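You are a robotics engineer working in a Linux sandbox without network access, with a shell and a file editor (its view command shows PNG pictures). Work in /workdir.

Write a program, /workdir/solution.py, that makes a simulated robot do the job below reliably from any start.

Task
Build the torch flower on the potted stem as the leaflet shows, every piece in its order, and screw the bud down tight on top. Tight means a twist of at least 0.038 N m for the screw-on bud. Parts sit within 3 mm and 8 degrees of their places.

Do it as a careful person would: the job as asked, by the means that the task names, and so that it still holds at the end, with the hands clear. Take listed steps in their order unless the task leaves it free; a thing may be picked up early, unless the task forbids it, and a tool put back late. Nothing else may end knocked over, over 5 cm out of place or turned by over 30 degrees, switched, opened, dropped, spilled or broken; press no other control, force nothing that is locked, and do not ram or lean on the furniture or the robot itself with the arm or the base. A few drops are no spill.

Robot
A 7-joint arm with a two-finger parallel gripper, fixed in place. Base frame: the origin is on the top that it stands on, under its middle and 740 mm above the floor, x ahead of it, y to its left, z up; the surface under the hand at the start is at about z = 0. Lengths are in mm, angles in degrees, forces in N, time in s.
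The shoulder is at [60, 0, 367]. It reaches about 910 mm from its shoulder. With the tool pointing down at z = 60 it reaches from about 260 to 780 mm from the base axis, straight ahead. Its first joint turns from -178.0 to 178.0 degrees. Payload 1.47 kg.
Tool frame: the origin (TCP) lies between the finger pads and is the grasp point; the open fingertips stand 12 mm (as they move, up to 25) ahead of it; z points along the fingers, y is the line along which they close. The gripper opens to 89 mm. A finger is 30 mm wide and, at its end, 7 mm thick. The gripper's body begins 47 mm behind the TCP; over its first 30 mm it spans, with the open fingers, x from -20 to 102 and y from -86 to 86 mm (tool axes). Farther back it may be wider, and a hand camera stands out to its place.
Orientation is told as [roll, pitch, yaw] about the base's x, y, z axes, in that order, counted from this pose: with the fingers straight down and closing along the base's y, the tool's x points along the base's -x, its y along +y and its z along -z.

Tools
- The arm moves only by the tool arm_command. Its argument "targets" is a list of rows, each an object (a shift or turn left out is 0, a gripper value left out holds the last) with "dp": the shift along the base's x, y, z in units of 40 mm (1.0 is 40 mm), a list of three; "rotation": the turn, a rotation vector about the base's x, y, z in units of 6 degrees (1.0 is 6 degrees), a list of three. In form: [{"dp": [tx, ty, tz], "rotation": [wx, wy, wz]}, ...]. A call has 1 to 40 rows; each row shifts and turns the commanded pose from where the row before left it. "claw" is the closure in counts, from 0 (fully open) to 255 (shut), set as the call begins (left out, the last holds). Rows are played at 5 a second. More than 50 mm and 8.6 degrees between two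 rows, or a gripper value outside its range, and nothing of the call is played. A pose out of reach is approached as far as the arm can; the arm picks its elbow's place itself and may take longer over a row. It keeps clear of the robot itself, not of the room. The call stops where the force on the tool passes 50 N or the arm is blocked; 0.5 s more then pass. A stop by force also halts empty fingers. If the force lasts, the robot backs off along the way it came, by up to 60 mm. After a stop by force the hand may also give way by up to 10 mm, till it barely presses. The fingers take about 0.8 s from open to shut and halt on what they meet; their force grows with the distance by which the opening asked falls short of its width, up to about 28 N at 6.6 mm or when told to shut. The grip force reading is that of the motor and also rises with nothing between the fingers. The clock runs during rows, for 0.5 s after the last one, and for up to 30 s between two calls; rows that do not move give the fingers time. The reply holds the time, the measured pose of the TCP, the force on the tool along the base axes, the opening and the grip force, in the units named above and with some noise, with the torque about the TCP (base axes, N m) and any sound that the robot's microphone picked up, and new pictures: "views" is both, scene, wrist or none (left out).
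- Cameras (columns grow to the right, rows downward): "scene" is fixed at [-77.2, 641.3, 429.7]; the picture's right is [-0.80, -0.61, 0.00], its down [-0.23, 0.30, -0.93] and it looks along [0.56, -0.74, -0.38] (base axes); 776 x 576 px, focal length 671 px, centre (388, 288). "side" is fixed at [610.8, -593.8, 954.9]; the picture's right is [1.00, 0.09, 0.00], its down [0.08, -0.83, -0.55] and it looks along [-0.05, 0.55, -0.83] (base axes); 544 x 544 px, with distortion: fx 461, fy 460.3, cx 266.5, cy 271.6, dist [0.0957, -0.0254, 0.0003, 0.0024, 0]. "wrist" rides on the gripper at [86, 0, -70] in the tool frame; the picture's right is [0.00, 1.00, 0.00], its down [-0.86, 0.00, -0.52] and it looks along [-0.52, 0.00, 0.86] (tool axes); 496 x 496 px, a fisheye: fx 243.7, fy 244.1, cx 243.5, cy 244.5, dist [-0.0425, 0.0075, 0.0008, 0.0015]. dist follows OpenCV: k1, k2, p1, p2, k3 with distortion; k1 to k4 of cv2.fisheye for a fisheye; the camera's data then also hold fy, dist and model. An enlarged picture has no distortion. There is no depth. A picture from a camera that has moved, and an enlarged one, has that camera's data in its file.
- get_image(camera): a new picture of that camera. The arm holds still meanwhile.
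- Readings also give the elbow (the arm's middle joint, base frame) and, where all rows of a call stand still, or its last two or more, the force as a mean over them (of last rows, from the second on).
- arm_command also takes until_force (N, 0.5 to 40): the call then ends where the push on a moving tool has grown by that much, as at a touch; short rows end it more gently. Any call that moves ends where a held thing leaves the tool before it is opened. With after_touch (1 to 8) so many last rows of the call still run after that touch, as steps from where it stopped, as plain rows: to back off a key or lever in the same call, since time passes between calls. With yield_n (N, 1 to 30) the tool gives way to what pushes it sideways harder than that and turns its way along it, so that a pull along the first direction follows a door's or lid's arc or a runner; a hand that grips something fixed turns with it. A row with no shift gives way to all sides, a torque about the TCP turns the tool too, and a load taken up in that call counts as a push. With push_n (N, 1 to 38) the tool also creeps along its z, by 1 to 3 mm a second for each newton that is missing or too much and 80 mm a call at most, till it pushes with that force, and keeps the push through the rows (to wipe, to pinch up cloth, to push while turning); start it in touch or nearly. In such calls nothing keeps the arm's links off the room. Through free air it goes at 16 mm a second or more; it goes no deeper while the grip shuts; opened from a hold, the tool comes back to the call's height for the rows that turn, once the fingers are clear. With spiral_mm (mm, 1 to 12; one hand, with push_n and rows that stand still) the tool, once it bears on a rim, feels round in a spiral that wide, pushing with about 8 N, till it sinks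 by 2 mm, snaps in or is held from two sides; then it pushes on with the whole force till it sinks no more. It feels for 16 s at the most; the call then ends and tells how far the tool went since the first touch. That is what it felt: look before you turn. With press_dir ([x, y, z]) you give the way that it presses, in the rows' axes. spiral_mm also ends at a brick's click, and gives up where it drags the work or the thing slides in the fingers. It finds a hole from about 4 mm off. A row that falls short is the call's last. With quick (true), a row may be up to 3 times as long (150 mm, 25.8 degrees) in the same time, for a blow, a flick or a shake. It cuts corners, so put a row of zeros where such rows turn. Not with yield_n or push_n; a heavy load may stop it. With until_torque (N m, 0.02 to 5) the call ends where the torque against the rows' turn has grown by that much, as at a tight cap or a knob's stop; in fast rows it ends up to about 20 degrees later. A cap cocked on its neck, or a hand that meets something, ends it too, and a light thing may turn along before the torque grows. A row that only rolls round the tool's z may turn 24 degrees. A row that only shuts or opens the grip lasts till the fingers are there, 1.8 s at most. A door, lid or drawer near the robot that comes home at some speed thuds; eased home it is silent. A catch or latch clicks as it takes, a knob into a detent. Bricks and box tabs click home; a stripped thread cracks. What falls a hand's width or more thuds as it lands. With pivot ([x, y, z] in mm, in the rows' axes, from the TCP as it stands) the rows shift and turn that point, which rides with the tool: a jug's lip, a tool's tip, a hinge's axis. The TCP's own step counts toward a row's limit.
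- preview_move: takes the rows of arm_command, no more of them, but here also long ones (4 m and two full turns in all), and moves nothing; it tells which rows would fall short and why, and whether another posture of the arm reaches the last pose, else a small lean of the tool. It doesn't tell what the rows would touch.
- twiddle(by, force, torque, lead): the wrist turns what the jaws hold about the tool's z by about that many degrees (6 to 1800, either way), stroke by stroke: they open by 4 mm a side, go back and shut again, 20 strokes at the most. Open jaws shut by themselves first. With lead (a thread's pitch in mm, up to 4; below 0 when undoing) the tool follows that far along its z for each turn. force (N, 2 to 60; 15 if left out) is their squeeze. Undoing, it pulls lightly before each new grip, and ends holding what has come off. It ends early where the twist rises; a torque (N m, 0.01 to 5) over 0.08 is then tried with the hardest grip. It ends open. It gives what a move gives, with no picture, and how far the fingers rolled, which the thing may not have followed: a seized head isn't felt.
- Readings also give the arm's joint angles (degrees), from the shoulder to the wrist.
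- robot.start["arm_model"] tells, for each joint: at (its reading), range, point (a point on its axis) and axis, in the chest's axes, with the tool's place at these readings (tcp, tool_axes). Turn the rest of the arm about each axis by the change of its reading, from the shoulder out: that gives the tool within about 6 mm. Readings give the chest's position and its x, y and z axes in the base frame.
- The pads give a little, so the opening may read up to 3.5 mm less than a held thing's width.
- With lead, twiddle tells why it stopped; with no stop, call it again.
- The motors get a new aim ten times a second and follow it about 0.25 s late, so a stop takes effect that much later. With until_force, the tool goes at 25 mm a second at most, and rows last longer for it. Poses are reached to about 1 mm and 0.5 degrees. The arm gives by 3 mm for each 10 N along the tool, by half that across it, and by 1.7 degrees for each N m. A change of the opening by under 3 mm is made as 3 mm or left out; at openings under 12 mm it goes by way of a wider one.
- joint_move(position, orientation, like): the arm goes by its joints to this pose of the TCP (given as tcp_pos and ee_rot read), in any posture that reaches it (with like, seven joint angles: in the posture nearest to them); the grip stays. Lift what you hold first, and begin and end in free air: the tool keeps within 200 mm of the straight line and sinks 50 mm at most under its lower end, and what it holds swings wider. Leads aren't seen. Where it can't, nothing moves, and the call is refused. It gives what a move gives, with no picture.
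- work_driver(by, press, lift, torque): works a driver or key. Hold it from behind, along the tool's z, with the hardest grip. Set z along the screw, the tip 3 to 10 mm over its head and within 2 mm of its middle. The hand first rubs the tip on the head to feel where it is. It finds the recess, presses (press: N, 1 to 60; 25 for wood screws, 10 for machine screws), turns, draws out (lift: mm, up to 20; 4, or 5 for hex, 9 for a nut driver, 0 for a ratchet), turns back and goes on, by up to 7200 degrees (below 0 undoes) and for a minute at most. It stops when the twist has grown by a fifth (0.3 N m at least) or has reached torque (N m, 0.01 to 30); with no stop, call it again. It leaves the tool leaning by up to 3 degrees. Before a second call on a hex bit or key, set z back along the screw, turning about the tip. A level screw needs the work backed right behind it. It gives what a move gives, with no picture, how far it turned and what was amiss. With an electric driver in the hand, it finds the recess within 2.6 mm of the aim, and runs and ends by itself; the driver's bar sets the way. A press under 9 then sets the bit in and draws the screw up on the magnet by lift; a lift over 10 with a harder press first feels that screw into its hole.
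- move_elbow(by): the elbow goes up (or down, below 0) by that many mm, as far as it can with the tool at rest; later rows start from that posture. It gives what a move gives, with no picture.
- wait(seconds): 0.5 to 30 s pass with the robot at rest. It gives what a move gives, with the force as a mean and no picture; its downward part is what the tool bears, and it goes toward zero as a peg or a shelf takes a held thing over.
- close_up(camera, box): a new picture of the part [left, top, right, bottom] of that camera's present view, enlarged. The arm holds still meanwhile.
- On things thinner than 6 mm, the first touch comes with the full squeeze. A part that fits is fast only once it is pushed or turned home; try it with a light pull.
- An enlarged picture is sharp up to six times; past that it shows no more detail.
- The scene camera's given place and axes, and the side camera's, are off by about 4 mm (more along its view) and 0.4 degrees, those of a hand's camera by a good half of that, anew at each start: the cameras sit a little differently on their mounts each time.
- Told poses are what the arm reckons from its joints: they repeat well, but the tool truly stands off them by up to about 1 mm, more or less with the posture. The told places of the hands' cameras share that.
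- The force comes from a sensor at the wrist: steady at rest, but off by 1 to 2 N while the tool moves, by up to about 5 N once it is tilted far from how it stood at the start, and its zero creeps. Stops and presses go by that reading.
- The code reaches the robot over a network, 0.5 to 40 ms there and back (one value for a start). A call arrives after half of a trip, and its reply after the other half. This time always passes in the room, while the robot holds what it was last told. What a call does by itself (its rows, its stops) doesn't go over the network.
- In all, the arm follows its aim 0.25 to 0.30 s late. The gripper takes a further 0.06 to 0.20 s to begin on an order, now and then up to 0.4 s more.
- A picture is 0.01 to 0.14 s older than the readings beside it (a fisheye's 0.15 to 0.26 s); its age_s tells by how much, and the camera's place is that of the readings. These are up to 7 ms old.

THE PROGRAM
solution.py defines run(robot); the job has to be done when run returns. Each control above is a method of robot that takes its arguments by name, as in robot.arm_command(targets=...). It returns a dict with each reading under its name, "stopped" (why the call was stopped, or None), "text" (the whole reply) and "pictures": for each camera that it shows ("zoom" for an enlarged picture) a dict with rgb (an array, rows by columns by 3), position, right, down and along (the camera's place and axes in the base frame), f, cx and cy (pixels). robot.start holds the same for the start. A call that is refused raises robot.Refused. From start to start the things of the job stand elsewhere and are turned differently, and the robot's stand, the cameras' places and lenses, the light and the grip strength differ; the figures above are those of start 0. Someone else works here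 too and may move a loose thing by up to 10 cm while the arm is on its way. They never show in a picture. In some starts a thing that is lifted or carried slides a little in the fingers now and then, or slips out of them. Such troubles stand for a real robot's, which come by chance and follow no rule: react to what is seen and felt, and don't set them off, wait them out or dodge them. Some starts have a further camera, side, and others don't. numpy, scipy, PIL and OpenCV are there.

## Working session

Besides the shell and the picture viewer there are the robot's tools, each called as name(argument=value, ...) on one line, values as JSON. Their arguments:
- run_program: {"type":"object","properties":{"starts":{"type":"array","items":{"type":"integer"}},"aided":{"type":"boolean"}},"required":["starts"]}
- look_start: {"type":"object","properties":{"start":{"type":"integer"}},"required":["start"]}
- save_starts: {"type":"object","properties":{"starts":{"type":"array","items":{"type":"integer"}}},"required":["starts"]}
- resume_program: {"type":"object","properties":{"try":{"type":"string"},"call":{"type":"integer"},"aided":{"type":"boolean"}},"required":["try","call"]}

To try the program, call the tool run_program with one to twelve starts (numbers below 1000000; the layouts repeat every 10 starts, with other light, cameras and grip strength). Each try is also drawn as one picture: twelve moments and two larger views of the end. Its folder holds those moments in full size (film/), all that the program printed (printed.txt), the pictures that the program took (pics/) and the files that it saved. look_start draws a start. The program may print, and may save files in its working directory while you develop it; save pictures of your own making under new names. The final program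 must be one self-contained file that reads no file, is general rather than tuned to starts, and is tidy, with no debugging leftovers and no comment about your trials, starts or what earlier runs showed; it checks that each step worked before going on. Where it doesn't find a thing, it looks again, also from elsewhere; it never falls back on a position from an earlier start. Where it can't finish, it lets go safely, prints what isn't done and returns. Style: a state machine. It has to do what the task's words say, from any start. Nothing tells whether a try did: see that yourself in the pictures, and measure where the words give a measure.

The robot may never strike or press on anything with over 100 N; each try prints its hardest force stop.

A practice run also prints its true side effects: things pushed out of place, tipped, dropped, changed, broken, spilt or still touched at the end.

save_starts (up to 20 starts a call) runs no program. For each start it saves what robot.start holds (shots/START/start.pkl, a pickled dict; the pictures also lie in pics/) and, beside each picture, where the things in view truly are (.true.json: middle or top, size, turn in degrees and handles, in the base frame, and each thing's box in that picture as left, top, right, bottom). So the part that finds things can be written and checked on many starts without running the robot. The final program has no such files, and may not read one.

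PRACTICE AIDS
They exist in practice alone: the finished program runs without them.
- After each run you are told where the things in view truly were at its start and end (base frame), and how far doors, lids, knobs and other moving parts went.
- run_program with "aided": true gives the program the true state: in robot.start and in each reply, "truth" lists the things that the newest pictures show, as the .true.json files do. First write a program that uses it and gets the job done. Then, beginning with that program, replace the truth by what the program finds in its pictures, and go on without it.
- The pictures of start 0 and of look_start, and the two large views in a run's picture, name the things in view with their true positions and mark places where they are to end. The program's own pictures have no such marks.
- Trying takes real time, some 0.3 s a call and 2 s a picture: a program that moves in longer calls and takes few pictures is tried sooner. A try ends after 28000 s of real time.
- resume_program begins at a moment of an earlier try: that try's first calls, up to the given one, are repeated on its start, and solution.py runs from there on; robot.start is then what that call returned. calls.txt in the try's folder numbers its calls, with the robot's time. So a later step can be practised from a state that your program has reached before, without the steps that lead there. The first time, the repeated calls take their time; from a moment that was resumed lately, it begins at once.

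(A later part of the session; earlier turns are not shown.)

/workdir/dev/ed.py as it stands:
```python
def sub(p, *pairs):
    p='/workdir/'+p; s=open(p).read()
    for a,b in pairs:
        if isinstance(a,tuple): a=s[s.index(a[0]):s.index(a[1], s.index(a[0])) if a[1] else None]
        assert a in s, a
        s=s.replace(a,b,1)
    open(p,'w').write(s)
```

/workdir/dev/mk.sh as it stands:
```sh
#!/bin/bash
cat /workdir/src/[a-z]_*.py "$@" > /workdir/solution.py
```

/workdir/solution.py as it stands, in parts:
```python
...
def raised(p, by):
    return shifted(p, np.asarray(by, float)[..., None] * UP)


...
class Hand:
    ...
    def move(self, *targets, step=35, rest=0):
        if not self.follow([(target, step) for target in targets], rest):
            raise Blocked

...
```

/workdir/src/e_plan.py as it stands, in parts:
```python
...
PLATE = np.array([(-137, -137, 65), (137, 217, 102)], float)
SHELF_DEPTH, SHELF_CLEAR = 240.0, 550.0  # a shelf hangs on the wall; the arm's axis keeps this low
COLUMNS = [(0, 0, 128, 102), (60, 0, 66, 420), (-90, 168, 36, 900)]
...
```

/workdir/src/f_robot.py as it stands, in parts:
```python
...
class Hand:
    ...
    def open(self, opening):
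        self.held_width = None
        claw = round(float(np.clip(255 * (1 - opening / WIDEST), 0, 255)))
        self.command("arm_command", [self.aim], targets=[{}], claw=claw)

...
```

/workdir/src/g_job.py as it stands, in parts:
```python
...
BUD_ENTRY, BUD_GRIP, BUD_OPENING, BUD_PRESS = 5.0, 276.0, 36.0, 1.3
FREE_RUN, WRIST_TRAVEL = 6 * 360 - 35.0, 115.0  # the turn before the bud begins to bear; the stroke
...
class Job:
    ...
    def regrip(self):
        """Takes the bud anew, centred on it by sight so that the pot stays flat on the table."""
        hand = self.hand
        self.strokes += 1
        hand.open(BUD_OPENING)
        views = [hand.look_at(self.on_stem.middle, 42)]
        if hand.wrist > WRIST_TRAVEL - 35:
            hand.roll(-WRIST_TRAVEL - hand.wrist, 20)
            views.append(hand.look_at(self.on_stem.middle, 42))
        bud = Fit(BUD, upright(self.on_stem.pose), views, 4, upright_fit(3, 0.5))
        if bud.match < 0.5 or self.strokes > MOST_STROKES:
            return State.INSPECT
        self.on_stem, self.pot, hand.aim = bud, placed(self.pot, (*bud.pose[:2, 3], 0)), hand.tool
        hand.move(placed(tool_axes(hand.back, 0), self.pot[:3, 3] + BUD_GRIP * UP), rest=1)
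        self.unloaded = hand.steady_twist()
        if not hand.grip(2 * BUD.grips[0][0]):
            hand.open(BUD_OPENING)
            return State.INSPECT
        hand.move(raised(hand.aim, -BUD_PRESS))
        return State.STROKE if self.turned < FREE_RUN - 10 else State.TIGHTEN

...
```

```bash
cd /workdir && cat dev/t34.py; cat dev/t43.py; cat dev/snap.py; cat dev/dbg.py; ls dev; ls runs 2>/dev/null | tail -5; ls
```

```text
exec(open('/workdir/dev/snap.py').read())
for a in sys.argv[1:]:
    r,ns=a.split(':')
    for n in ns.split(','):
        job=snap(r,n); job.plan=None
        t0=time.time(); s=job.choose(); print(r,s,f'{time.time()-t0:.0f}s', job.plan and round(180-tilt(job.plan.pick)))
# parts near the stand's plate and far out, in an otherwise empty room
exec(open('/workdir/dev/snap.py').read())
LOG=open('/dev/null','w'); rng=np.random.default_rng(1)
spots=[(-60,235),(0,215),(55,215),(110,200),(150,150),(150,100),(170,60),(190,0),(160,-90),(130,-130),(90,-150),(30,-170),(-40,-190),(-150,-250),(850,0),(600,640),(0,-800)]
print(spots)
for n in map(int,sys.argv[1].split(',')):
    job=snap('030_start60',n); kind=job.kind; out=[]
    for x,y in spots:
        job.fixed=Room.fixtures(np.zeros((520,520),np.float32),[(pose((x,y,0)),np.array([120,140]))],[])
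        t=Thing(kind,pose((x,y,18))@turn(UP,rng.uniform(0,360))); job.loose=[t]; job.plan=None; job.plans_made=0; job.tried=[]; job.choose()
        out.append('--' if not job.plan else f"{job.plan.cost:.0f}" if job.plan.to_stem else 'a')
    print(kind.name[:10].ljust(10),' '.join(o.rjust(3) for o in out),flush=True)
exec(open('/workdir/dev/lib.py').read())
import os; os.chdir('/tmp'); exec(open('/workdir/dev/dbg.py').read()); LOG=sys.stdout; T0=time.time()
class R: n=0
def snap(run,n,state='choose',k=0):
    d=sorted(glob.glob(f'/workdir/runs/{run}*'))[-1]
    S=[s for s in pickle.load(open(d+'/snaps.pkl','rb')) if s[1]==state and s[2]==int(n)]
    job=J[0]=thaw(S[k][3],R()); job.hand.robot=Spy.__new__(Spy); job.hand.robot.n=0
    return job
def hmap(room,thing,r=70):
    c=Room.cells(thing.middle); im=room.near[c[0]-r:c[0]+r,c[1]-r:c[1]+r]
    im=cv2.applyColorMap(np.uint8(np.clip(np.sqrt(im)*16,0,255)),cv2.COLORMAP_JET)
    x,y=Room.cells(thing.points); im[x-c[0]+r,y-c[1]+r]=(255,255,255)
    return cv2.resize(im,None,fx=4,fy=4,interpolation=0)[::-1,::-1,::-1]
def refix(job,run):
    L=Log(run); V=[]
    for i in range(1,L.n):
        if L.d['views'][i]['state']!='survey': break
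        V.append(L[i])
    g=Ground([v for v in V if v.fisheye is not None]); job.state_name='survey'
    job.fixed=Room.fixtures(g.furniture(),g.boards([v for v in V if v.fisheye is None][:-6]),job.plant()+job.loose)


# ======================= development logging =======================
import resource, pickle, time, traceback, io, zlib, base64
np.set_printoptions(precision=1, suppress=True, linewidth=200)
LOG = open('log.txt', 'w'); FITS = []; VIEWS = []; TRUTH = {}; J = [None]
def say(*a):
    print(*a, file=LOG, flush=True)
def f1(x): return np.round(np.asarray(x, float), 1).tolist()
class Spy:
    def __init__(s, robot): s.r = robot; s.start = robot.start; s.Refused = robot.Refused; s.n = 0
    def __getattr__(s, name):
        def call(**k):
            short = {a: (len(b) if a == 'targets' else f1(b) if isinstance(b, list) else b) for a, b in k.items() if a not in ('orientation', 'camera', 'box')}
            try: r = getattr(s.r, name)(**k)
            except s.Refused as e:
                say('   !REFUSED', name, short, e); raise
            s.n += 1
            if r.get('truth'): TRUTH['now'] = r['truth']
            if name not in ('get_image', 'close_up'):
                extra = [l for l in r['text'].split('\n') if l and not l.startswith(('time', 'tcp_pos', 'ee_rot', 'force', 'torque', 'grip_w', 'grasp_f', 'joint a', 'elbow', 'chest', 'joints allow', 'mean force', 'force stops so', 'stops so'))]
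                say(f"   c{s.n} {r['time']:.0f}s {name[:5]}", short, r['tcp_pos'], 'F', r['force'], 'T', r['torque'][2], 'w', r['grip_width'], np.round(r['joint angles']).astype(int).tolist(), *(['!', r['stopped']] if r['stopped'] else []), *extra)
            return r
        return call
_view = Hand.view
def view(self, picture):
    v = _view(self, picture); v.id = len(VIEWS); v.truth = TRUTH.get('now')
    VIEWS.append(dict(pic={**picture, 'rgb': cv2.imencode('.png', picture['rgb'])[1]}, tool=v.tool, opening=v.opening, truth=v.truth, state=J[0] and J[0].state_name))
    return v
Hand.view = view
def true_err(t, truth):
    c = [u for u in truth or [] if u['name'] == t.kind.name or (t.kind.name in ('stem', 'pot') and 'pot' in u['name'])]
    if not c: return ''
    u = min(c, key=lambda u: norm(u['centre'] - t.middle)); e = t.middle - u['centre']
    if t.kind.name in ('stem', 'pot'): return f"err{f1(e[:2])}"
    ti = tilt(t.pose); y = heading(t.pose)
    return f"err{f1(e)} tilt {ti:.1f}/{u['tilt']} " + (f"yawerr {wrap(y - u['yaw'], 360 / t.kind.folds):.1f}" if t.kind.folds and ti < 20 else '')
_fit = Fit.__init__
def fit(self, kind, guess, views, reach, spread=(15, 15, 15, 10, 10, 10), others=(), frame=np.eye(4)):
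    _fit(self, kind, guess, views, reach, spread, others, frame)
    st = J[0].state_name
    FITS.append(dict(state=st, n=len(J[0].stack), kind=kind.name, guess=guess, pose=self.pose, views=[v.id for v in views], match=self.match, reach=reach, spread=spread, frame=frame, others=[(o.kind.name, o.pose) for o in others]))
    if st not in ('survey', 'search') or kind.name in ('pot', 'stem'):
        say(f'  fit#{len(FITS) - 1} {kind.name} {self.match:.2f} moved {f1(self.middle - Thing(kind, guess).middle)} {angle_between(guess, self.pose):.1f}deg', true_err(self, views[-1].truth if views else None))
Fit.__init__ = fit
_find = find_part
def find_part(kind, views, others, around=None, enough=0.6):
    t0 = time.time(); f = _find(kind, views, others, around, enough)
    truth = sum([v.truth or [] for v in views], [])
    say('  found', kind.name, *((f'{f.match:.2f}', f1(f.middle), true_err(f, truth)) if f else ('NONE',)), f'{time.time() - t0:.1f}s')
    return f
SEQ = []; SNAPS = []
ALLKINDS = {k.name: k for k in [*(k for k, _ in LEAFLET), POT, STEM]}
def freeze(job):
    class P(pickle.Pickler):
        def persistent_id(s, o):
            if isinstance(o, Kind): return ('kind', o.name)
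            if isinstance(o, Spy): return ('robot',)
            if isinstance(o, State): return ('state', o.name)
            if isinstance(o, Grasps): return next(('grasps', k.name, i) for k in (job.plan.thing.kind,) for i, g in enumerate(grasps_of(k)) if g is o)
        def reducer_override(s, o):
            if isinstance(o, type) and o.__module__ == Job.__module__: return (eval, (f'__import__("builtins").CLS["{o.__name__}"]',))
            return NotImplemented
    h = job.hand; keep = h.reading, h.fisheye.rgb, h.fisheye.maps
    h.reading = {k: v for k, v in h.reading.items() if k not in ('pictures', 'truth')}; h.fisheye.rgb = None; h.fisheye.maps = {}
    b = io.BytesIO(); P(b).dump(job); h.reading, h.fisheye.rgb, h.fisheye.maps = keep
    return zlib.compress(b.getvalue(), 1)
def thaw(data, robot):
    import builtins; builtins.CLS = globals()
    class U(pickle.Unpickler):
        def persistent_load(s, p): return robot if p[0] == 'robot' else ALLKINDS[p[1]] if p[0] == 'kind' else State[p[1]] if p[0] == 'state' else grasps_of(ALLKINDS[p[1]])[min(p[2], len(ALLKINDS[p[1]].grips) - 1)]
    return U(io.BytesIO(zlib.decompress(data))).load()
def wrap_state(name):
    inner = getattr(Job, name)
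    def outer(self):
        if len(self.stack) >= globals().get('STOP_AT', 99): return State.END
        self.state_name = name; say(f'{name.upper()} {len(self.stack)} {self.kind.name if len(self.stack) < 14 else ""} real {time.time() - T0:.0f}s'); SEQ.append((len(self.stack), name))
        if name in ('choose', 'adjust', 'screw', 'search', 'thread', 'carry', 'survey'): SNAPS.append((self.hand.robot.n, name, len(self.stack), freeze(self)))
        try: r = inner(self)
        except Exception as e:
            say('  !EXC', repr(e)); SEQ.append((len(self.stack), type(e).__name__.upper())); raise
        if name == 'choose' and self.plan and not self.plan.to_stem: say('  ASIDE', self.plan.cost, self.plan.jaws.width, f1(self.plan.pick[:3, 3]), f1(self.plan.home[:3, 3]))
        elif name in ('choose', 'adjust') and self.plan and r is not State.SEARCH and self.plan.to_stem:
            p = self.plan; i = np.argmin(np.abs(p.jaws.poses - inverse(p.thing.pose) @ p.pick).sum((1, 2)))
            say(f'  plan cost {p.cost:.1f} lean {p.jaws.leans[i]} wtilt {180 - tilt(p.pick):.0f} contact {p.jaws.contact[i]:.1f} drop {max(0, STEM_TOP - self.level - p.jaws.stem_room[i]):.0f} brush {p.jaws.brushes[i]:.1f} width {p.jaws.width} pick {f1(p.pick[:3, 3])}')
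        if name in ('stroke', 'tighten', 'regrip'):
            T = {u['name']: u for u in TRUTH.get('now', [])}; b, p = T.get('screw-on bud'), T.get('weighted stem pot')
            say(f'  turned {self.turned:.0f} zero {self.unloaded:.3f} z {self.on_stem.pose[2, 3]:.1f}', *(['pot', f1(p['centre'][:2]), p['yaw'], 'rel', (b['yaw'] - p['yaw']) % 360] if b and p and name == 'regrip' else []))
        if name == 'survey': say('  lens', f1(self.hand.lens.seat[:3, 3]), self.hand.lens.cast.round(2).tolist(), 'pot', self.pot is not None and f1(self.pot[:2, 3]))
        return r
    setattr(Job, name, outer)
for s in State:
    if s.name != 'END': wrap_state(s.name.lower())
Job.state_name = 'start'
def run(robot):
    global T0
    T0 = time.time(); first = State.SURVEY
    if 'RESUME' in globals():
        spy = Spy(robot); spy.n = RESUME[0]; job = J[0] = thaw(base64.b64decode(RESUME[2]), spy); first = State[RESUME[1].upper()]
        for k, v in globals().get('DEFAULTS', {}).items(): job.__dict__.setdefault(k, v)
    else: job = J[0] = Job(Spy(robot))
    try:
        first = globals().get('prepare', lambda job: None)(job) or first
        job.run(first)
    except Exception:
        traceback.print_exc(); say(traceback.format_exc())
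    usual = ['choose', 'reach', 'pick', 'carry', 'thread', 'release', 'inspect']
    print('; '.join(f"{n}:" + ' '.join(q) for n in range(15) for q in [[s for k, s in SEQ if k == n]] if q and q != usual))
    say('RSS', resource.getrusage(0).ru_maxrss // 1024, 'cpu', round(time.process_time()), 'real', round(time.time() - T0))
    say('STACK', [(t.kind.name, round(float(wrap(heading(t.pose) - job.facing - y, 360 / t.kind.folds)), 1)) for t, (_, y) in zip(job.stack, LEAFLET) if t.kind.folds])
    pickle.dump(SNAPS, open('snaps.pkl', 'wb'))
    pickle.dump(dict(views=VIEWS, fits=FITS, seat=job.hand.lens.seat, cast=job.hand.lens.cast, pot=job.pot, facing=job.facing, fixed=cv2.imencode('.png', job.fixed.astype(np.uint16))[1],
                     loose=[(t.kind.name, t.pose) for t in job.loose], stack=[(t.kind.name, t.pose) for t in job.stack], arm={k: robot.start.get(k) for k in ('arm_model', 'chest position')}), open('log.pkl', 'wb'))
_res.py
armpix.py
base.py
core0.py
dbg.py
e1.py
e2.py
e3.py
e4.py
e5.py
e6.py
e7.py
ed.py
fit.pkl
fit.py
lg.py
lg.sh
lib.py
mk.sh
res.py
scan.py
scene20.pkl
scene21.pkl
scene22.pkl
scene23.pkl
scene24.pkl
scene25.pkl
scene26.pkl
scene27.pkl
scene28.pkl
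scene29.pkl
scr.py
shapes0.py
sheet.py
snap.py
stat.py
t0.py
t1.py
t10.py
t11.py
t12.py
t13.py
t14.py
t2.py
t20.py
t21.py
t22.py
t23.py
t24.py
t3.py
t30.py
t31.py
t32.py
t33.py
t34.py
t35.py
t36.py
t37.py
t38.py
t39.py
t4.py
t40.py
t41.py
t42.py
t43.py
t44.py
t45.py
t46.py
t5.py
t6.py
t7.py
t8.py
t9.py
x1.py
x_def.py
x_e.py
x_s2.py
x_screw.py
yaws.py
030_start69
031_start76
031_start77
031_start78
032_start0
dev
log.txt
pics
runs
shots
solution.py
src
start0
v
```

```bash
cd /workdir && python - <<'E'
exec(open('dev/ed.py').read())
sub('src/e_plan.py',("SHELF_DEPTH, SHELF_CLEAR = 240.0, 550.0","SHELF_DEPTH, SHELF_CLEAR = 240.0, 575.0"))
E
bash dev/mk.sh dev/dbg.py; cat dev/lib.py | head -40; timeout 550 python dev/t34.py 031_start76:2,4,13 030_start69:2 030_start68:0 2>&1 | cut -c1-200
```

```text
import glob,pickle,sys,time,json
for f in sorted(glob.glob('/workdir/src/[a-z]_*.py')): exec(compile(open(f).read(),f,'exec'))
sys.path.insert(0,'/workdir/dev'); from sheet import sheet
np.set_printoptions(precision=2, suppress=True, linewidth=170)
def mkview(l,lens):
    p=l['pic']; told=pose(p['position'],squared_up([p['right'],p['down'],p['along']]))
    v=View(p,told@inverse(CAMERA),l['last']['grip_width'],lens); v.tag=l['tag']; return v
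def overlay(v,things,im=None,col=(0,255,255)):
    im=v.rgb.copy() if im is None else im
    for t in things:
        for p in outline(v,t.kind.mesh,t.pose,np.zeros(v.size[::-1],np.uint8))[1]: im[int(round(p[1])),int(round(p[0]))]=col; im[int(round(p[1]))+1,int(round(p[0]))]=col
    return im
KINDS={k.name:k for k in [MOSS,BOW,LEAVES,SLEEVE,CALYX,LARGE_WHORL,MEDIUM_WHORL,SMALL_WHORL,WIDE_CUP,MEDIUM_CUP,NARROW_CUP,BUD,POT,STEM]}
class Log:
    def __init__(s,name):
        d=glob.glob(f'/workdir/runs/{name}*')[-1]; s.d=pickle.load(open(d+'/log.pkl','rb')); s.lens=Lens(); s.lens.seat=s.d['seat']; s.lens.cast=s.d['cast']; s.c={}
        s.n=len(s.d['views']); s.fits=s.d['fits']
    def __getitem__(s,i):
        if i not in s.c:
            r=s.d['views'][i]; v=View({**r['pic'],'rgb':cv2.imdecode(r['pic']['rgb'],1)},r['tool'],r['opening'],s.lens); v.id=i; v.truth=r['truth']; v.state=r['state']; s.c[i]=v
        return s.c[i]
    def wide(s,i): return s.d['views'][i]['pic'].get('model')=='fisheye'
    def showfits(s,ids,out='/workdir/v/a.png',cols=4,size=400):
        ims=[];lab=[]
        for i in ids:
            f=s.fits[i]
            for j in f['views']:
                k=KINDS[f['kind']]
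                im=overlay(s[j],[Thing(k,f['guess'])],col=(0,0,255)); ims.append(overlay(s[j],[Thing(k,f['pose'])],im)); lab.append(f"#{i} v{j} {f['kind']} {f['match']:.2f}")
        sheet(ims,out,cols,size,lab)
CHOOSE 2 leaf pair real 0s
  plan cost 8.2 lean 62 wtilt 62 contact 5.9 drop 0 brush 0.0 width 16 pick [399.4, 42.6, 48.3]
031_start76 State.REACH 2s 62
CHOOSE 4 leaf pair real 4s
  plan cost 6.7 lean 38 wtilt 38 contact 5.8 drop 3 brush 0.1 width 16 pick [394.7, 54.5, 51.1]
031_start76 State.REACH 1s 38
CHOOSE 13 screw-on bud real 5s
  ASIDE 5.1339090803987055 28.458753466920626 [259.6, -242.9, 27.4] [79.6, -322.9, 29.0]
031_start76 State.REACH 4s 0
CHOOSE 2 leaf pair real 8s
  plan cost 8.2 lean 62 wtilt 62 contact 5.9 drop 0 brush 0.0 width 16 pick [578.6, -309.7, 48.2]
030_start69 State.REACH 1s 62
CHOOSE 0 moss disc real 10s
  plan cost 13.8 lean -36 wtilt 35 contact 3.0 drop 0 brush 0.0 width 54 pick [55.2, 242.8, 44.1]
030_start68 State.REACH 5s 35
```

```bash
cd /workdir && grep -n -A1 "^CHOOSE 13" runs/031_start76*/log.txt | cut -c1-200; grep -n -A1 "^CHOOSE [24] " runs/031_start76*/log.txt | cut -c1-200;  timeout 550 python dev/t34.py 031_start77:0,1,2,3,4,5,6,7,8,9,10,11,12,13 2>&1 | grep -v ^CHOOSE | cut -c1-200 | paste - -; grep -A1 "^CHOOSE" runs/031_start77*/log.txt | grep -v "^--" | paste - - | cut -c1-170
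```

```text
746:CHOOSE 13 screw-on bud real 603s
747-  ASIDE 5.1339090803987055 28.458753466920626 [259.6, -242.9, 27.4] [79.6, -322.9, 29.0]
--
778:CHOOSE 13 screw-on bud real 631s
779-  plan cost 3.7 lean 70 wtilt 19 contact 16.3 drop 0 brush 0.0 width 26.4 pick [80.2, -331.8, 33.6]
206:CHOOSE 2 leaf pair real 206s
207-  plan cost 7.9 lean 62 wtilt 57 contact 6.2 drop 0 brush 0.0 width 16 pick [342.3, -150.8, 47.9]
--
283:CHOOSE 4 leaf pair real 273s
284-  plan cost 6.7 lean 38 wtilt 38 contact 5.8 drop 3 brush 0.1 width 16 pick [394.7, 54.5, 51.1]
  plan cost 16.7 lean -36 wtilt 36 contact 3.0 drop 72 brush 0.0 width 54 pick [194.9, 85.2, 46.6]	031_start77 State.REACH 3s 36
  plan cost 10.8 lean 90 wtilt 1 contact 3.1 drop 0 brush 0.0 width 66.4 pick [339.4, 301.0, 22.3]	031_start77 State.REACH 1s 1
  plan cost 8.0 lean 62 wtilt 62 contact 5.9 drop 0 brush 0.0 width 16 pick [302.8, 262.3, 48.3]	031_start77 State.REACH 2s 62
  plan cost 7.6 lean 38 wtilt 38 contact 9.7 drop 22 brush 0.0 width 13.7 pick [202.8, 174.1, 49.4]	031_start77 State.REACH 5s 38
  plan cost 6.8 lean 38 wtilt 38 contact 5.8 drop 3 brush 0.0 width 16 pick [278.5, 194.5, 51.0]	031_start77 State.REACH 1s 38
  plan cost 12.8 lean -28 wtilt 29 contact 6.4 drop 49 brush 0.0 width 13.7 pick [177.5, 206.1, 33.7]	031_start77 State.REACH 1s 29
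  plan cost 15.8 lean 10 wtilt 10 contact 3.1 drop 39 brush 0.4 width 16 pick [336.8, -1.9, 52.5]	031_start77 State.REACH 1s 10
  plan cost 7.1 lean 38 wtilt 38 contact 5.8 drop 0 brush 0.8 width 16 pick [800.1, -221.3, 52.9]	031_start77 State.REACH 1s 38
  plan cost 7.2 lean 30 wtilt 30 contact 5.0 drop 0 brush 0.8 width 16 pick [703.0, -124.1, 54.5]	031_start77 State.REACH 1s 30
  plan cost 8.8 lean 30 wtilt 30 contact 3.8 drop 0 brush 1.0 width 16 pick [698.6, -377.8, 54.5]	031_start77 State.REACH 1s 30
  plan cost 3.7 lean 38 wtilt 38 contact 11.0 drop 0 brush 0.0 width 53.4 pick [595.6, -179.7, 49.2]	031_start77 State.REACH 1s 38
  plan cost 4.6 lean 38 wtilt 38 contact 11.0 drop 0 brush 0.0 width 45.4 pick [532.4, -264.6, 55.1]	031_start77 State.REACH 1s 38
  plan cost 4.4 lean 38 wtilt 40 contact 11.0 drop 0 brush 0.0 width 40 pick [592.6, -397.7, 41.6]	031_start77 State.REACH 1s 40
  plan cost 5.1 lean 90 wtilt 9 contact 18.0 drop 0 brush 0.0 width 26.4 pick [455.0, 95.1, 32.3]	031_start77 State.REACH 3s 9
CHOOSE 0 moss disc real 126s	  plan cost 16.7 lean -36 wtilt 36 contact 3.0 drop 72 brush 0.0 width 54 pick [194.9, 85.2, 46.6]
CHOOSE 1 ribbon bow real 162s	  plan cost 10.6 lean 90 wtilt 1 contact 3.1 drop 0 brush 0.0 width 66.4 pick [339.4, 301.0, 22.3]
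CHOOSE 2 leaf pair real 186s	  plan cost 8.0 lean 62 wtilt 62 contact 5.9 drop 0 brush 0.0 width 16 pick [302.8, 262.3, 48.3]
CHOOSE 2 leaf pair real 214s	  plan cost 8.1 lean 62 wtilt 62 contact 6.2 drop 0 brush 0.0 width 16 pick [315.5, 243.9, 47.5]
CHOOSE 3 stem sleeve real 263s	  plan cost 7.6 lean 38 wtilt 38 contact 9.7 drop 22 brush 0.0 width 13.7 pick [202.8, 174.1, 49.4]
CHOOSE 4 leaf pair real 295s	  plan cost 6.8 lean 38 wtilt 38 contact 5.8 drop 3 brush 0.0 width 16 pick [278.5, 194.5, 51.0]
CHOOSE 5 stem sleeve real 319s	  plan cost 12.8 lean -28 wtilt 29 contact 6.4 drop 49 brush 0.0 width 13.7 pick [177.5, 206.1, 33.7]
CHOOSE 6 calyx real 346s	  plan cost 15.8 lean 10 wtilt 10 contact 3.1 drop 39 brush 0.4 width 16 pick [336.8, -1.9, 52.5]
CHOOSE 7 large whorl real 372s	  plan cost 7.1 lean 38 wtilt 38 contact 5.8 drop 0 brush 0.8 width 16 pick [800.1, -221.3, 52.9]
CHOOSE 8 medium whorl real 400s	  plan cost 7.2 lean 30 wtilt 30 contact 5.0 drop 0 brush 0.8 width 16 pick [703.0, -124.1, 54.5]
CHOOSE 9 small whorl real 428s	  plan cost 8.8 lean 30 wtilt 30 contact 3.8 drop 0 brush 1.0 width 16 pick [698.6, -377.8, 54.5]
CHOOSE 10 wide petal cup real 457s	  plan cost 3.7 lean 38 wtilt 38 contact 11.0 drop 0 brush 0.0 width 53.4 pick [595.6, -179.7, 49.2]
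CHOOSE 11 medium petal cup real 479s	  plan cost 4.6 lean 38 wtilt 38 contact 11.0 drop 0 brush 0.0 width 45.4 pick [532.4, -264.6, 55.1]
CHOOSE 12 narrow petal cup real 568s	  plan cost 4.4 lean 38 wtilt 40 contact 11.0 drop 0 brush 0.0 width 40 pick [592.6, -397.7, 41.6]
CHOOSE 13 screw-on bud real 595s	  plan cost 5.1 lean 90 wtilt 9 contact 18.0 drop 0 brush 0.0 width 26.4 pick [455.0, 95.1, 32.3]
CHOOSE 13 screw-on bud real 682s	  plan cost 11.1 lean 80 wtilt 19 contact 17.2 drop 0 brush 0.0 width 26.4 pick [459.6, 98.3, 33.3]
CHOOSE 13 screw-on bud real 761s	  plan cost 14.2 lean 120 wtilt 24 contact 14.3 drop 0 brush 0.0 width 26.4 pick [454.0, 99.8, 32.9]
CHOOSE 13 screw-on bud real 820s	  plan cost 21.2 lean 120 wtilt 23 contact 14.3 drop 0 brush 0.0 width 26.4 pick [457.1, 99.9, 33.3]
CHOOSE 13 screw-on bud real 878s	  plan cost 22.6 lean 80 wtilt 20 contact 11.9 drop 0 brush 0.0 width 26.4 pick [451.8, 99.0, 34.6]
CHOOSE 13 screw-on bud real 967s	  plan cost 30.3 lean 120 wtilt 24 contact 14.3 drop 0 brush 0.0 width 26.4 pick [458.5, 100.3, 33.4]
```

```bash
cd /workdir && cat dev/scr.py; python dev/scr.py 031_start76 | tail -22 | cut -c1-220; python dev/scr.py 031_start78 | tail -6 | cut -c1-220
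```

```text
import sys,re,glob
for r in sys.argv[1:]:
    o=[]; on=False
    for l in open(sorted(glob.glob(f'/workdir/runs/{r}*'))[-1]+'/log.txt'):
        if l.startswith('SCREW'): on=True
        if not on: continue
        if l.startswith(('TIGHTEN','STROKE')): o.append(l[0]+':')
        elif l.startswith('REGRIP'): o.append('\nR:')
        elif l.startswith('INSPECT'): o.append('\nI')
        m=re.search(r'(\S+)\] F \[(.*?)\] T (\S+)',l)
        if m: o.append(f"{m.group(3).replace('0.0','')}/{m.group(2).split(', ')[2]}"+('@'+m.group(1) if 'claw\': 255' in l or 'torque' in l else '')+'!'*('!' in l))
        if ' rel ' in l: o.append('['+' '.join(l.split()[1:2]+l.split()[-3:])+']')
    print(r,' '.join(o))
031_start76 -3/1.7 -3/1.5 -3/1.4 -3/1.3 -2/1.2 -2/1.3 -1/1.4 
R: -1/1.5 -2/1.4 -2/1.5 -1/1.4 -2/1.4 -2/1.5@275.9 -2/3.8 [0 -69.0 rel 22.0] S: -2/4.3@275.3 
R: -2/1.1 -2/1.0 -2/1.1 -2/1.1 -2/1.1 -2/1.1 -1/1.3@276.0 -1/3.6 [229 -70.0 rel 154.0] S: -2/3.8@275.3 
R: -2/1.0 -2/1.2 -2/1.2 -2/1.1 -2/1.1 -2/1.1 -1/1.3@276.1 -1/3.7 [460 -70.0 rel 283.0] S: -1/4.2@275.6 
R: -2/0.7 -2/1.2 -3/1.1 -3/1.2 -3/1.1 -3/1.2 -3/1.6@276.5 -2/3.5 [689 -70.0 rel 53.0] S: -2/4.0@275.7 
R: -2/1.1 -2/1.3 -1/1.0 -2/1.0 -1/1.0 -1/1.0 -1/1.1@276.7 /3.5 [919 -70.0 rel 184.0] S: -1/4.3@275.8 
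R: -2/0.8 -1/1.5 -2/1.2 -2/1.2 -2/1.3 -2/1.3 -2/1.3@275.3 -2/3.6 [1150 -71.0 rel 314.0] S: -2/1.0@274.8 
R: -2/1.1 -2/1.1 -2/1.2 -2/1.2 -2/1.1 -2/1.2 -2/1.3@276.1 -2/3.7 [1380 -71.0 rel 83.0] S: -1/4.9@275.5 
R: -2/1.4 -2/1.5 -1/1.1 -1/1.2 -1/1.1 -2/1.1 /1.3@276.8 -1/5.8 [1610 -71.0 rel 214.0] S: -1/4.5@276.2 
R: -1/1.4 -2/1.2 -1/0.9 -1/0.9 -1/1.0 -1/0.9 -2/1.2@276.7 -1/3.5 [1840 -71.0 rel 343.0] S: -2/4.4@276.1 
R: -1/1.0 -1/1.3 -1/1.2 -1/1.2 -2/1.2 -2/1.2 -3/1.4@275.9 -2/3.5 [2070 -71.0 rel 113.0] S: -2/3.8@275.8 
R: -1/1.3 -2/1.3 -1/1.2 -2/1.2 -2/1.2 -1/1.5@275.6 -2/3.5 [2125 -71.0 rel 58.0] T: -3/5.3 -2/5.5 /5.3 -2/5.1 -1/4.8 /4.6 /4.9 /4.8 
R: -2/1.0 -1/1.0 -1/1.0 -2/0.9 -1/0.9 /1.1@275.6 -6/3.5 [2153 -73.0 rel 34.0] T: -4/5.2 1/5.3 2/4.8 1/4.6 1/4.7 4/4.3 2/4.4 3/4.5 
R: -1/1.3 -2/1.6 -2/1.6 -2/1.5 -2/1.5 /1.6@275.8 -1/3.9 [2170 -80.0 rel 25.0] T: -5/7.6 /6.5 1/6.0 4/6.0 4/5.5 3/5.7 /6.2 1/6.8 
R: -2/1.1 -2/1.3 -1/1.4 -2/1.4 -1/1.3 -1/1.3@273.3 -4/3.9 [2188 -95.0 rel 22.0] T: -6/7.1 5/6.5 8/5.9 -1/1.0 -1/1.0 
I -2/1.1 -2/1.2 -5/1.3 -4/1.1 -3/1.2 -2/1.2
R: -1/-0.2 -1/-0.4 -1/-0.3 -2/-0.3 -1/-0.3 -2/-0.3 -2/0.1@276.7 -2/2.2 [1608 7.0 rel 315.0] S: -2/2.9@276.1 
R: -2/-0.1 -1/-0.3 -1/-0.5 -2/-0.4 -1/-0.5 -1/-0.5 -2/-0.3@276.0 -2/2.0 [1838 7.0 rel 84.0] S: -3/0.0@275.5 
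R: -1/-0.3 /-0.1 -1/0.0 -1/-0.1 -2/-0.1 -1/-0.1 /-0.1@275.8 /2.5 [2067 7.0 rel 215.0] S: /2.6@275.6 
R: -2/-0.2 -2/-0.3 -2/-0.4 -2/-0.3 -2/-0.4 -1/-0.2@276.3 -1/2.2 [2125 7.0 rel 156.0] T: -2/5.3 -1/5.9 -2/5.7 -2/5.6 -3/5.7 -3/5.6 2/5.6 3/5.7 
R: -1/-0.1 -1/0.0 -1/-0.1 -1/-0.2 -1/0.0 /0.0@273.8 -2/2.3 [2151 6.0 rel 134.0] T: -7/6.2 -6/5.2 /5.2 3/5.4 6/4.9 0.18/4.6 -1/-0.3 -1/-0.2 
I -1/-0.2 -4/0.0 -3/-0.1 -2/-0.2 -3/-0.2
```

```bash
cd /workdir && python - <<'E'
exec(open('dev/ed.py').read())
sub('src/g_job.py',("""        hand.move(raised(hand.aim, -BUD_PRESS))
        for _ in range(7):""","""        hand.move(raised(hand.aim, -BUD_PRESS * np.clip(1 + (self.turned - FREE_RUN) / 30, 1, 2.5)))
        for _ in range(7):"""))
E
bash dev/mk.sh dev/dbg.py; wc -l solution.py
```

```text
2260 solution.py
```

run_program(starts=[87,89,86], aided=true)

```text
start 87: the program ran to its end; ended at 1249 s after 941 calls; force stops 0; side effects: none; picture: runs/033_start87/film.png
truly, at the start (base frame, mm): weighted stem pot middle [502.0, -104.0, 118.0], turned -128.0 degrees; moss disc middle [191.0, 83.0, 23.0], turned -29.0 degrees; ribbon bow middle [332.0, 288.0, 10.0], turned -29.0 degrees; leaf pair middle [309.0, 252.0, 26.0], turned -29.0 degrees; stem sleeve middle [198.0, 175.0, 26.0], turned -3.0 degrees; leaf pair middle [277.0, 195.0, 26.0], turned -29.0 degrees; stem sleeve middle [180.0, 206.0, 8.0], turned 131.0 degrees; calyx middle [339.0, -5.0, 24.0], turned 128.0 degrees; large whorl middle [804.0, -223.0, 26.0], turned -44.0 degrees; medium whorl middle [706.0, -123.0, 26.0], turned -44.0 degrees; small whorl middle [697.0, -378.0, 29.0], turned 32.0 degrees; wide petal cup middle [597.0, -166.0, 35.0], turned -40.0 degrees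; medium petal cup middle [534.0, -262.0, 35.0], turned 171.0 degrees; narrow petal cup middle [593.0, -406.0, 17.0], turned -44.0 degrees; screw-on bud middle [455.0, 99.0, 12.0], turned -146.0 degrees; greenery board middle [292.0, 141.0, 13.0], turned -29.0 degrees
truly, at the end (base frame, mm): weighted stem pot middle [511.0, -104.0, 118.0], turned -159.0 degrees; moss disc middle [511.0, -104.0, 46.0], turned -122.0 degrees; ribbon bow middle [509.0, -106.0, 57.0], turned 129.0 degrees; leaf pair middle [511.0, -105.0, 71.0], turned -53.0 degrees; stem sleeve middle [511.0, -104.0, 85.0], turned 30.0 degrees; leaf pair middle [511.0, -105.0, 101.0], turned 39.0 degrees; stem sleeve middle [510.0, -104.0, 114.0], turned 135.0 degrees; calyx middle [509.0, -105.0, 128.0], turned -160.0 degrees; large whorl middle [508.0, -103.0, 142.0], turned 157.0 degrees; medium whorl middle [513.0, -106.0, 157.0], turned -23.0 degrees; small whorl middle [511.0, -105.0, 176.0], turned -116.0 degrees; wide petal cup middle [511.0, -104.0, 196.0], turned -32.0 degrees; medium petal cup middle [511.0, -104.0, 212.0], turned 115.0 degrees; narrow petal cup middle [510.0, -104.0, 227.0], turned 152.0 degrees; screw-on bud middle [511.0, -104.0, 254.0], turned -68.0 degrees; whorl board middle [695.0, -234.0, 13.0], turned -44.0 degrees
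0:survey choose reach pick carry thread release inspect; 5:choose reach search choose reach pick carry thread release inspect; 6:choose reach pick carry thread release inspect adjust release inspect; 9:choose reach pick carry thread release inspect adjust release inspect; 11:choose reach search choose reach pick carry thread release inspect adjust release inspect; 13:choose reach pick carry thread release inspect screw regrip stroke regrip stroke tighten regrip stroke regrip stroke regrip stroke regrip stroke regrip stroke regrip stroke regrip stroke tighten regrip stroke regrip stroke regrip stroke regrip tighten regrip tighten regrip tighten regrip tighten inspect finish

start 89: the program ran to its end; ended at 1093 s after 785 calls; force stops 0; side effects: none; picture: runs/033_start89/film.png
truly, at the start (base frame, mm): weighted stem pot middle [341.0, -368.0, 118.0], turned 123.0 degrees; moss disc middle [684.0, -199.0, 23.0], turned 165.0 degrees; ribbon bow middle [419.0, -375.0, 6.0], turned -96.0 degrees; leaf pair middle [611.0, -391.0, 26.0], turned 165.0 degrees; stem sleeve middle [567.0, -428.0, 6.0], turned 165.0 degrees; leaf pair middle [590.0, -312.0, 26.0], turned -7.0 degrees; stem sleeve middle [518.0, -379.0, 26.0], turned -111.0 degrees; calyx middle [518.0, -117.0, 24.0], turned 148.0 degrees; large whorl middle [-26.0, -418.0, 26.0], turned 180.0 degrees; medium whorl middle [114.0, -423.0, 26.0], turned 180.0 degrees; small whorl middle [-35.0, -285.0, 29.0], turned 180.0 degrees; wide petal cup middle [61.0, -273.0, 35.0], turned -1.0 degrees; medium petal cup middle [140.0, -245.0, 35.0], turned -180.0 degrees; narrow petal cup middle [94.0, -158.0, 17.0], turned 146.0 degrees; screw-on bud middle [523.0, -229.0, 30.0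], turned -35.0 degrees; torch flower leaflet middle [48.0, -598.0, 133.0], turned 179.0 degrees
truly, at the end (base frame, mm): weighted stem pot middle [342.0, -368.0, 118.0], turned 119.0 degrees; moss disc middle [342.0, -368.0, 46.0], turned 10.0 degrees; ribbon bow middle [340.0, -369.0, 57.0], turned -92.0 degrees; leaf pair middle [342.0, -368.0, 101.0], turned -4.0 degrees; stem sleeve middle [342.0, -368.0, 85.0], turned 99.0 degrees; leaf pair middle [343.0, -369.0, 71.0], turned -92.0 degrees; stem sleeve middle [342.0, -368.0, 114.0], turned -147.0 degrees; calyx middle [341.0, -370.0, 128.0], turned -129.0 degrees; large whorl middle [339.0, -368.0, 142.0], turned 167.0 degrees; medium whorl middle [345.0, -369.0, 157.0], turned -12.0 degrees; small whorl middle [342.0, -368.0, 176.0], turned -98.0 degrees; wide petal cup middle [342.0, -368.0, 196.0], turned 169.0 degrees; medium petal cup middle [342.0, -368.0, 212.0], turned -169.0 degrees; narrow petal cup middle [341.0, -369.0, 227.0], turned -175.0 degrees; screw-on bud middle [342.0, -368.0, 254.0], turned -9.0 degrees; greenery board middle [600.0, -280.0, 13.0], turned 165.0 degrees
0:survey choose reach pick carry thread release inspect; 12:choose reach pick carry thread release inspect adjust release inspect; 13:choose reach pick carry thread release inspect screw regrip stroke regrip stroke regrip stroke regrip stroke regrip stroke regrip stroke regrip stroke tighten regrip stroke regrip stroke regrip stroke regrip stroke regrip tighten regrip tighten inspect finish

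start 86: the program ran to its end; ended at 1090 s after 791 calls; force stops 0; side effects: none; picture: runs/033_start86/film.png
truly, at the start (base frame, mm): weighted stem pot middle [346.0, -337.0, 118.0], turned -69.0 degrees; moss disc middle [177.0, -43.0, 23.0], turned -81.0 degrees; ribbon bow middle [196.0, -241.0, 15.0], turned -107.0 degrees; leaf pair middle [393.0, 53.0, 26.0], turned 87.0 degrees; stem sleeve middle [299.0, -129.0, 26.0], turned 13.0 degrees; leaf pair middle [338.0, -144.0, 27.0], turned 101.0 degrees; stem sleeve middle [437.0, -258.0, 8.0], turned 32.0 degrees; calyx middle [314.0, 18.0, 24.0], turned -49.0 degrees; large whorl middle [418.0, -726.0, 26.0], turned -90.0 degrees; medium whorl middle [423.0, -585.0, 26.0], turned -90.0 degrees; small whorl middle [290.0, -765.0, 29.0], turned -106.0 degrees; wide petal cup middle [310.0, -625.0, 35.0], turned -90.0 degrees; medium petal cup middle [245.0, -560.0, 35.0], turned -90.0 degrees; narrow petal cup middle [153.0, -710.0, 17.0], turned 130.0 degrees; screw-on bud middle [263.0, -250.0, 12.0], turned 46.0 degrees; greenery board middle [285.0, -86.0, 13.0], turned -81.0 degrees
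truly, at the end (base frame, mm): weighted stem pot middle [353.0, -341.0, 118.0], turned -88.0 degrees; moss disc middle [353.0, -342.0, 46.0], turned -133.0 degrees; ribbon bow middle [352.0, -343.0, 57.0], turned 162.0 degrees; leaf pair middle [353.0, -341.0, 71.0], turned 162.0 degrees; stem sleeve middle [353.0, -340.0, 114.0], turned -138.0 degrees; leaf pair middle [354.0, -341.0, 101.0], turned 70.0 degrees; stem sleeve middle [354.0, -342.0, 85.0], turned -2.0 degrees; calyx middle [354.0, -343.0, 128.0], turned -56.0 degrees; large whorl middle [355.0, -339.0, 142.0], turned 37.0 degrees; medium whorl middle [356.0, -343.0, 157.0], turned -38.0 degrees; small whorl middle [353.0, -341.0, 176.0], turned 100.0 degrees; wide petal cup middle [353.0, -341.0, 196.0], turned 3.0 degrees; medium petal cup middle [353.0, -341.0, 212.0], turned -93.0 degrees; narrow petal cup middle [354.0, -341.0, 227.0], turned -29.0 degrees; screw-on bud middle [353.0, -341.0, 254.0], turned -171.0 degrees; greenery board middle [285.0, -86.0, 13.0], turned -81.0 degrees
0:survey choose reach pick carry thread release inspect; 12:choose reach pick carry thread release inspect adjust release inspect; 13:choose reach pick set_down search choose reach pick carry thread release inspect screw regrip stroke regrip stroke regrip stroke regrip stroke regrip stroke regrip stroke regrip stroke regrip stroke regrip stroke regrip stroke regrip tighten regrip tighten regrip tighten inspect finish
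```

```bash
cd /workdir && for r in 87 86 89; do python dev/scr.py 033_start$r | tail -9 | cut -c1-230; done; grep -c -E "leant|blocked" runs/033*/log.txt; grep -E "leant|blocked|REFUSED" runs/033*/log.txt | cut -c1-260 | head
```

```text
R: /0.3 /0.2 /0.1 /0.1 /0.2 /0.1 1/0.5@276.0 /2.7 [1609 -133.0 rel 288.0] S: /1.1@275.6! T: 1/2.7 1/2.7 /2.8 /2.9 1/2.8 /3.5 /3.5 /2.8 
R: /0.2 /0.2 /0.1 /0.1 /0.0 /0.3@276.2 -1/2.6 [1771 -134.0 rel 127.0] S: -1/2.7@276.0 
R: /0.0 -1/0.1 /0.1 /0.1 /0.1 -1/0.1 -1/0.2@276.0 /2.6 [1840 -134.0 rel 59.0] S: 1/3.4@275.3 
R: /0.4 /0.3 /0.1 /0.2 /0.2 /0.2 /0.2@275.7 /2.6 [2069 -134.0 rel 189.0] S: 1/3.0@275.5 
R: /0.3 /0.3 /0.2 /0.2 /0.2 /0.3@276.1 -1/2.7 [2125 -134.0 rel 133.0] T: /6.1 1/6.1 1/5.6 /6.1 2/5.4 1/5.7 1/5.7 3/5.3 
R: /0.1 /0.0 /0.0 /0.0 /-0.1 -1/0.0@273.4 -1/2.3 [2153 -135.0 rel 107.0] T: 2/7.2 4/7.4 5/7.3 2/7.5 4/7.4 4/7.1 4/7.1 6/6.3 
R: /0.0 /-0.1 /0.1 1/0.1 /0.1 1/0.3@272.5 1/2.4 [2169 -138.0 rel 94.0] T: 1/7.4 6/6.9 /6.8 -1/6.2 1/6.0 5/5.6 2/6.5 5/6.7 
R: /0.4 /0.2 /0.3 /0.3 /0.3 -1/0.4@272.3 1/2.7 [2185 -150.0 rel 91.0] T: -1/9.2 5/9.3 6/9.1 3/8.7 0.16/8.0 /0.0 /0.2 
I /-0.1 /0.0 -2/0.3 -2/0.4 -1/0.4 -2/0.4
R: -1/-0.1 /-0.4 /-0.4 /-0.3 /-0.2 /-0.4 1/-0.1@275.7 -1/2.0 [1148 -70.0 rel 208.0] S: -1/0.1@275.0 
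R: /-0.2 /0.0 -1/-0.4 -1/-0.3 -1/-0.5 -1/-0.4 /-0.4@275.8 -1/2.2 [1378 -70.0 rel 339.0] S: -2/0.2@275.4 
R: -1/-0.2 -1/0.0 /-0.2 /-0.2 /-0.2 /0.0 1/-0.2@275.7 1/2.2 [1607 -70.0 rel 109.0] S: -1/3.2@275.2 
R: -1/-0.4 -1/0.0 -1/-0.2 -1/-0.1 -1/-0.2 -1/-0.3 -2/-0.1@276.4 -2/2.1 [1837 -70.0 rel 239.0] S: 1/0.8@275.8 
R: /-0.1 1/-0.3 1/-0.1 /-0.1 1/-0.1 1/-0.1 2/0.0@275.0 1/2.0 [2068 -70.0 rel 10.0] S: 1/2.6@274.8 
R: /0.3 /-0.2 /-0.1 /-0.1 /-0.4 -1/0.0@276.7 1/2.2 [2125 -70.0 rel 312.0] T: 1/6.3 /6.4 /6.0 2/6.3 2/5.6 2/5.8 4/5.7 4/5.7 
R: /0.0 /-0.1 1/-0.1 1/-0.3 1/-0.1 3/0.2@273.6 3/2.4 [2151 -72.0 rel 286.0] T: 6/6.2 2/7.7 7/7.7 5/7.4 4/6.9 4/6.4 5/5.6 -1/6.0 
R: /0.0 -1/0.0 -1/0.0 -1/0.1 -1/0.1 /0.2@273.3 6/2.6 [2169 -81.0 rel 278.0] T: 4/7.9 7/8.6 5/7.9 7/7.5 -1/0.1 /-0.1 
I -1/-0.1 -1/-0.1 -1/0.0 /0.0 -1/-0.2 /-0.2
R: -1/-1.0 -1/-1.1 -1/-0.8 -1/-0.7 -1/-0.8 /-0.7 -2/-0.7@276.6 -1/1.8 [1148 122.0 rel 164.0] S: /1.9@276.3 
R: /-0.7 -1/-1.0 -1/-0.7 -1/-0.7 -1/-0.6 /-0.7 /-0.8@276.0 /1.7 [1379 122.0 rel 293.0] S: /0.1@275.8! T: 1/1.9 1/1.8 1/1.5 /2.0 1/2.4 /1.8 /1.7 /1.9 
R: /-0.9 /-0.7 /-0.6 /-0.7 -1/-0.7 -1/-0.6@275.7 /1.7 [1488 122.0 rel 184.0] S: /2.4@275.6 
R: /-1.0 -1/-0.4 -1/-0.6 -1/-0.6 -1/-0.6 -1/-0.6 1/-0.1@276.3 1/3.1 [1608 122.0 rel 63.0] S: -1/2.2@275.8 
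R: /-0.8 /-0.8 1/-0.8 1/-0.8 /-0.6 1/-0.6 1/-0.6@276.2 1/1.8 [1838 120.0 rel 195.0] S: 1/-0.5@275.6 
R: /-1.0 -1/-0.6 /-0.7 /-0.6 /-0.7 /-0.8 -1/-0.7@276.0 /1.6 [2068 120.0 rel 326.0] S: 1/2.0@275.8 
R: 1/-0.6 /-1.0 /-1.0 /-1.0 /-1.0 -1/-0.8@275.9 -1/1.5 [2125 120.0 rel 269.0] T: /3.4 /3.6 1/3.7 /3.4 -1/3.8 3/3.7 -2/3.2 -1/3.5 
R: /-0.9 -1/-0.8 -1/-0.8 -1/-0.8 -1/-0.9 1/-0.8@273.5 2/1.7 [2148 120.0 rel 245.0] T: 4/5.4 6/5.0 5/5.3 3/4.8 5/4.9 5/4.8 8/4.8 /-0.7 -1/-0.6 
I 1/-0.5 1/-0.6 /-0.4 /-0.2 1/-0.4 /-0.5
runs/033_start86/log.txt:0
runs/033_start87/log.txt:0
runs/033_start89/log.txt:0
runs/033_start86/log.txt:   !REFUSED joint_move {'position': [434.3, -354.9, 293.2], 'like': [-55.5, 33.0, 0.0, 79.7, 25.1, 96.4, -140.5]} it found no way there; nothing moved
runs/033_start86/log.txt:   !REFUSED joint_move {'position': [166.9, -322.0, 290.4], 'like': [-71.6, -40.5, -0.0, 166.2, 0.0, 31.1, 0.0]} it found no way there; nothing moved
runs/033_start87/log.txt:   !REFUSED joint_move {'position': [442.3, -37.0, 293.6], 'like': [8.1, 9.8, 0.0, 112.7, -21.3, 89.8, 150.2]} it found no way there; nothing moved
runs/033_start87/log.txt:   !REFUSED joint_move {'position': [569.8, -127.8, 300.7], 'like': [-33.9, 52.9, -0.0, 59.2, 45.1, 119.3, -134.7]} it found no way there; nothing moved
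runs/033_start89/log.txt:   !REFUSED joint_move {'position': [472.0, -224.3, 303.0], 'like': [-25.1, -9.9, 0.1, 139.0, -24.2, 32.7, 74.4]} it found no way there; nothing moved
runs/033_start89/log.txt:   !REFUSED joint_move {'position': [462.3, -242.1, 310.4], 'like': [-35.4, -14.7, 1.1, 149.6, -53.5, 9.4, 71.7]} it found no way there; nothing moved
runs/033_start89/log.txt:   !REFUSED joint_move {'position': [374.4, -340.4, 298.5], 'like': [-38.5, 19.9, 0.0, 96.0, -16.5, 89.5, 149.2]} it found no way there; nothing moved
```

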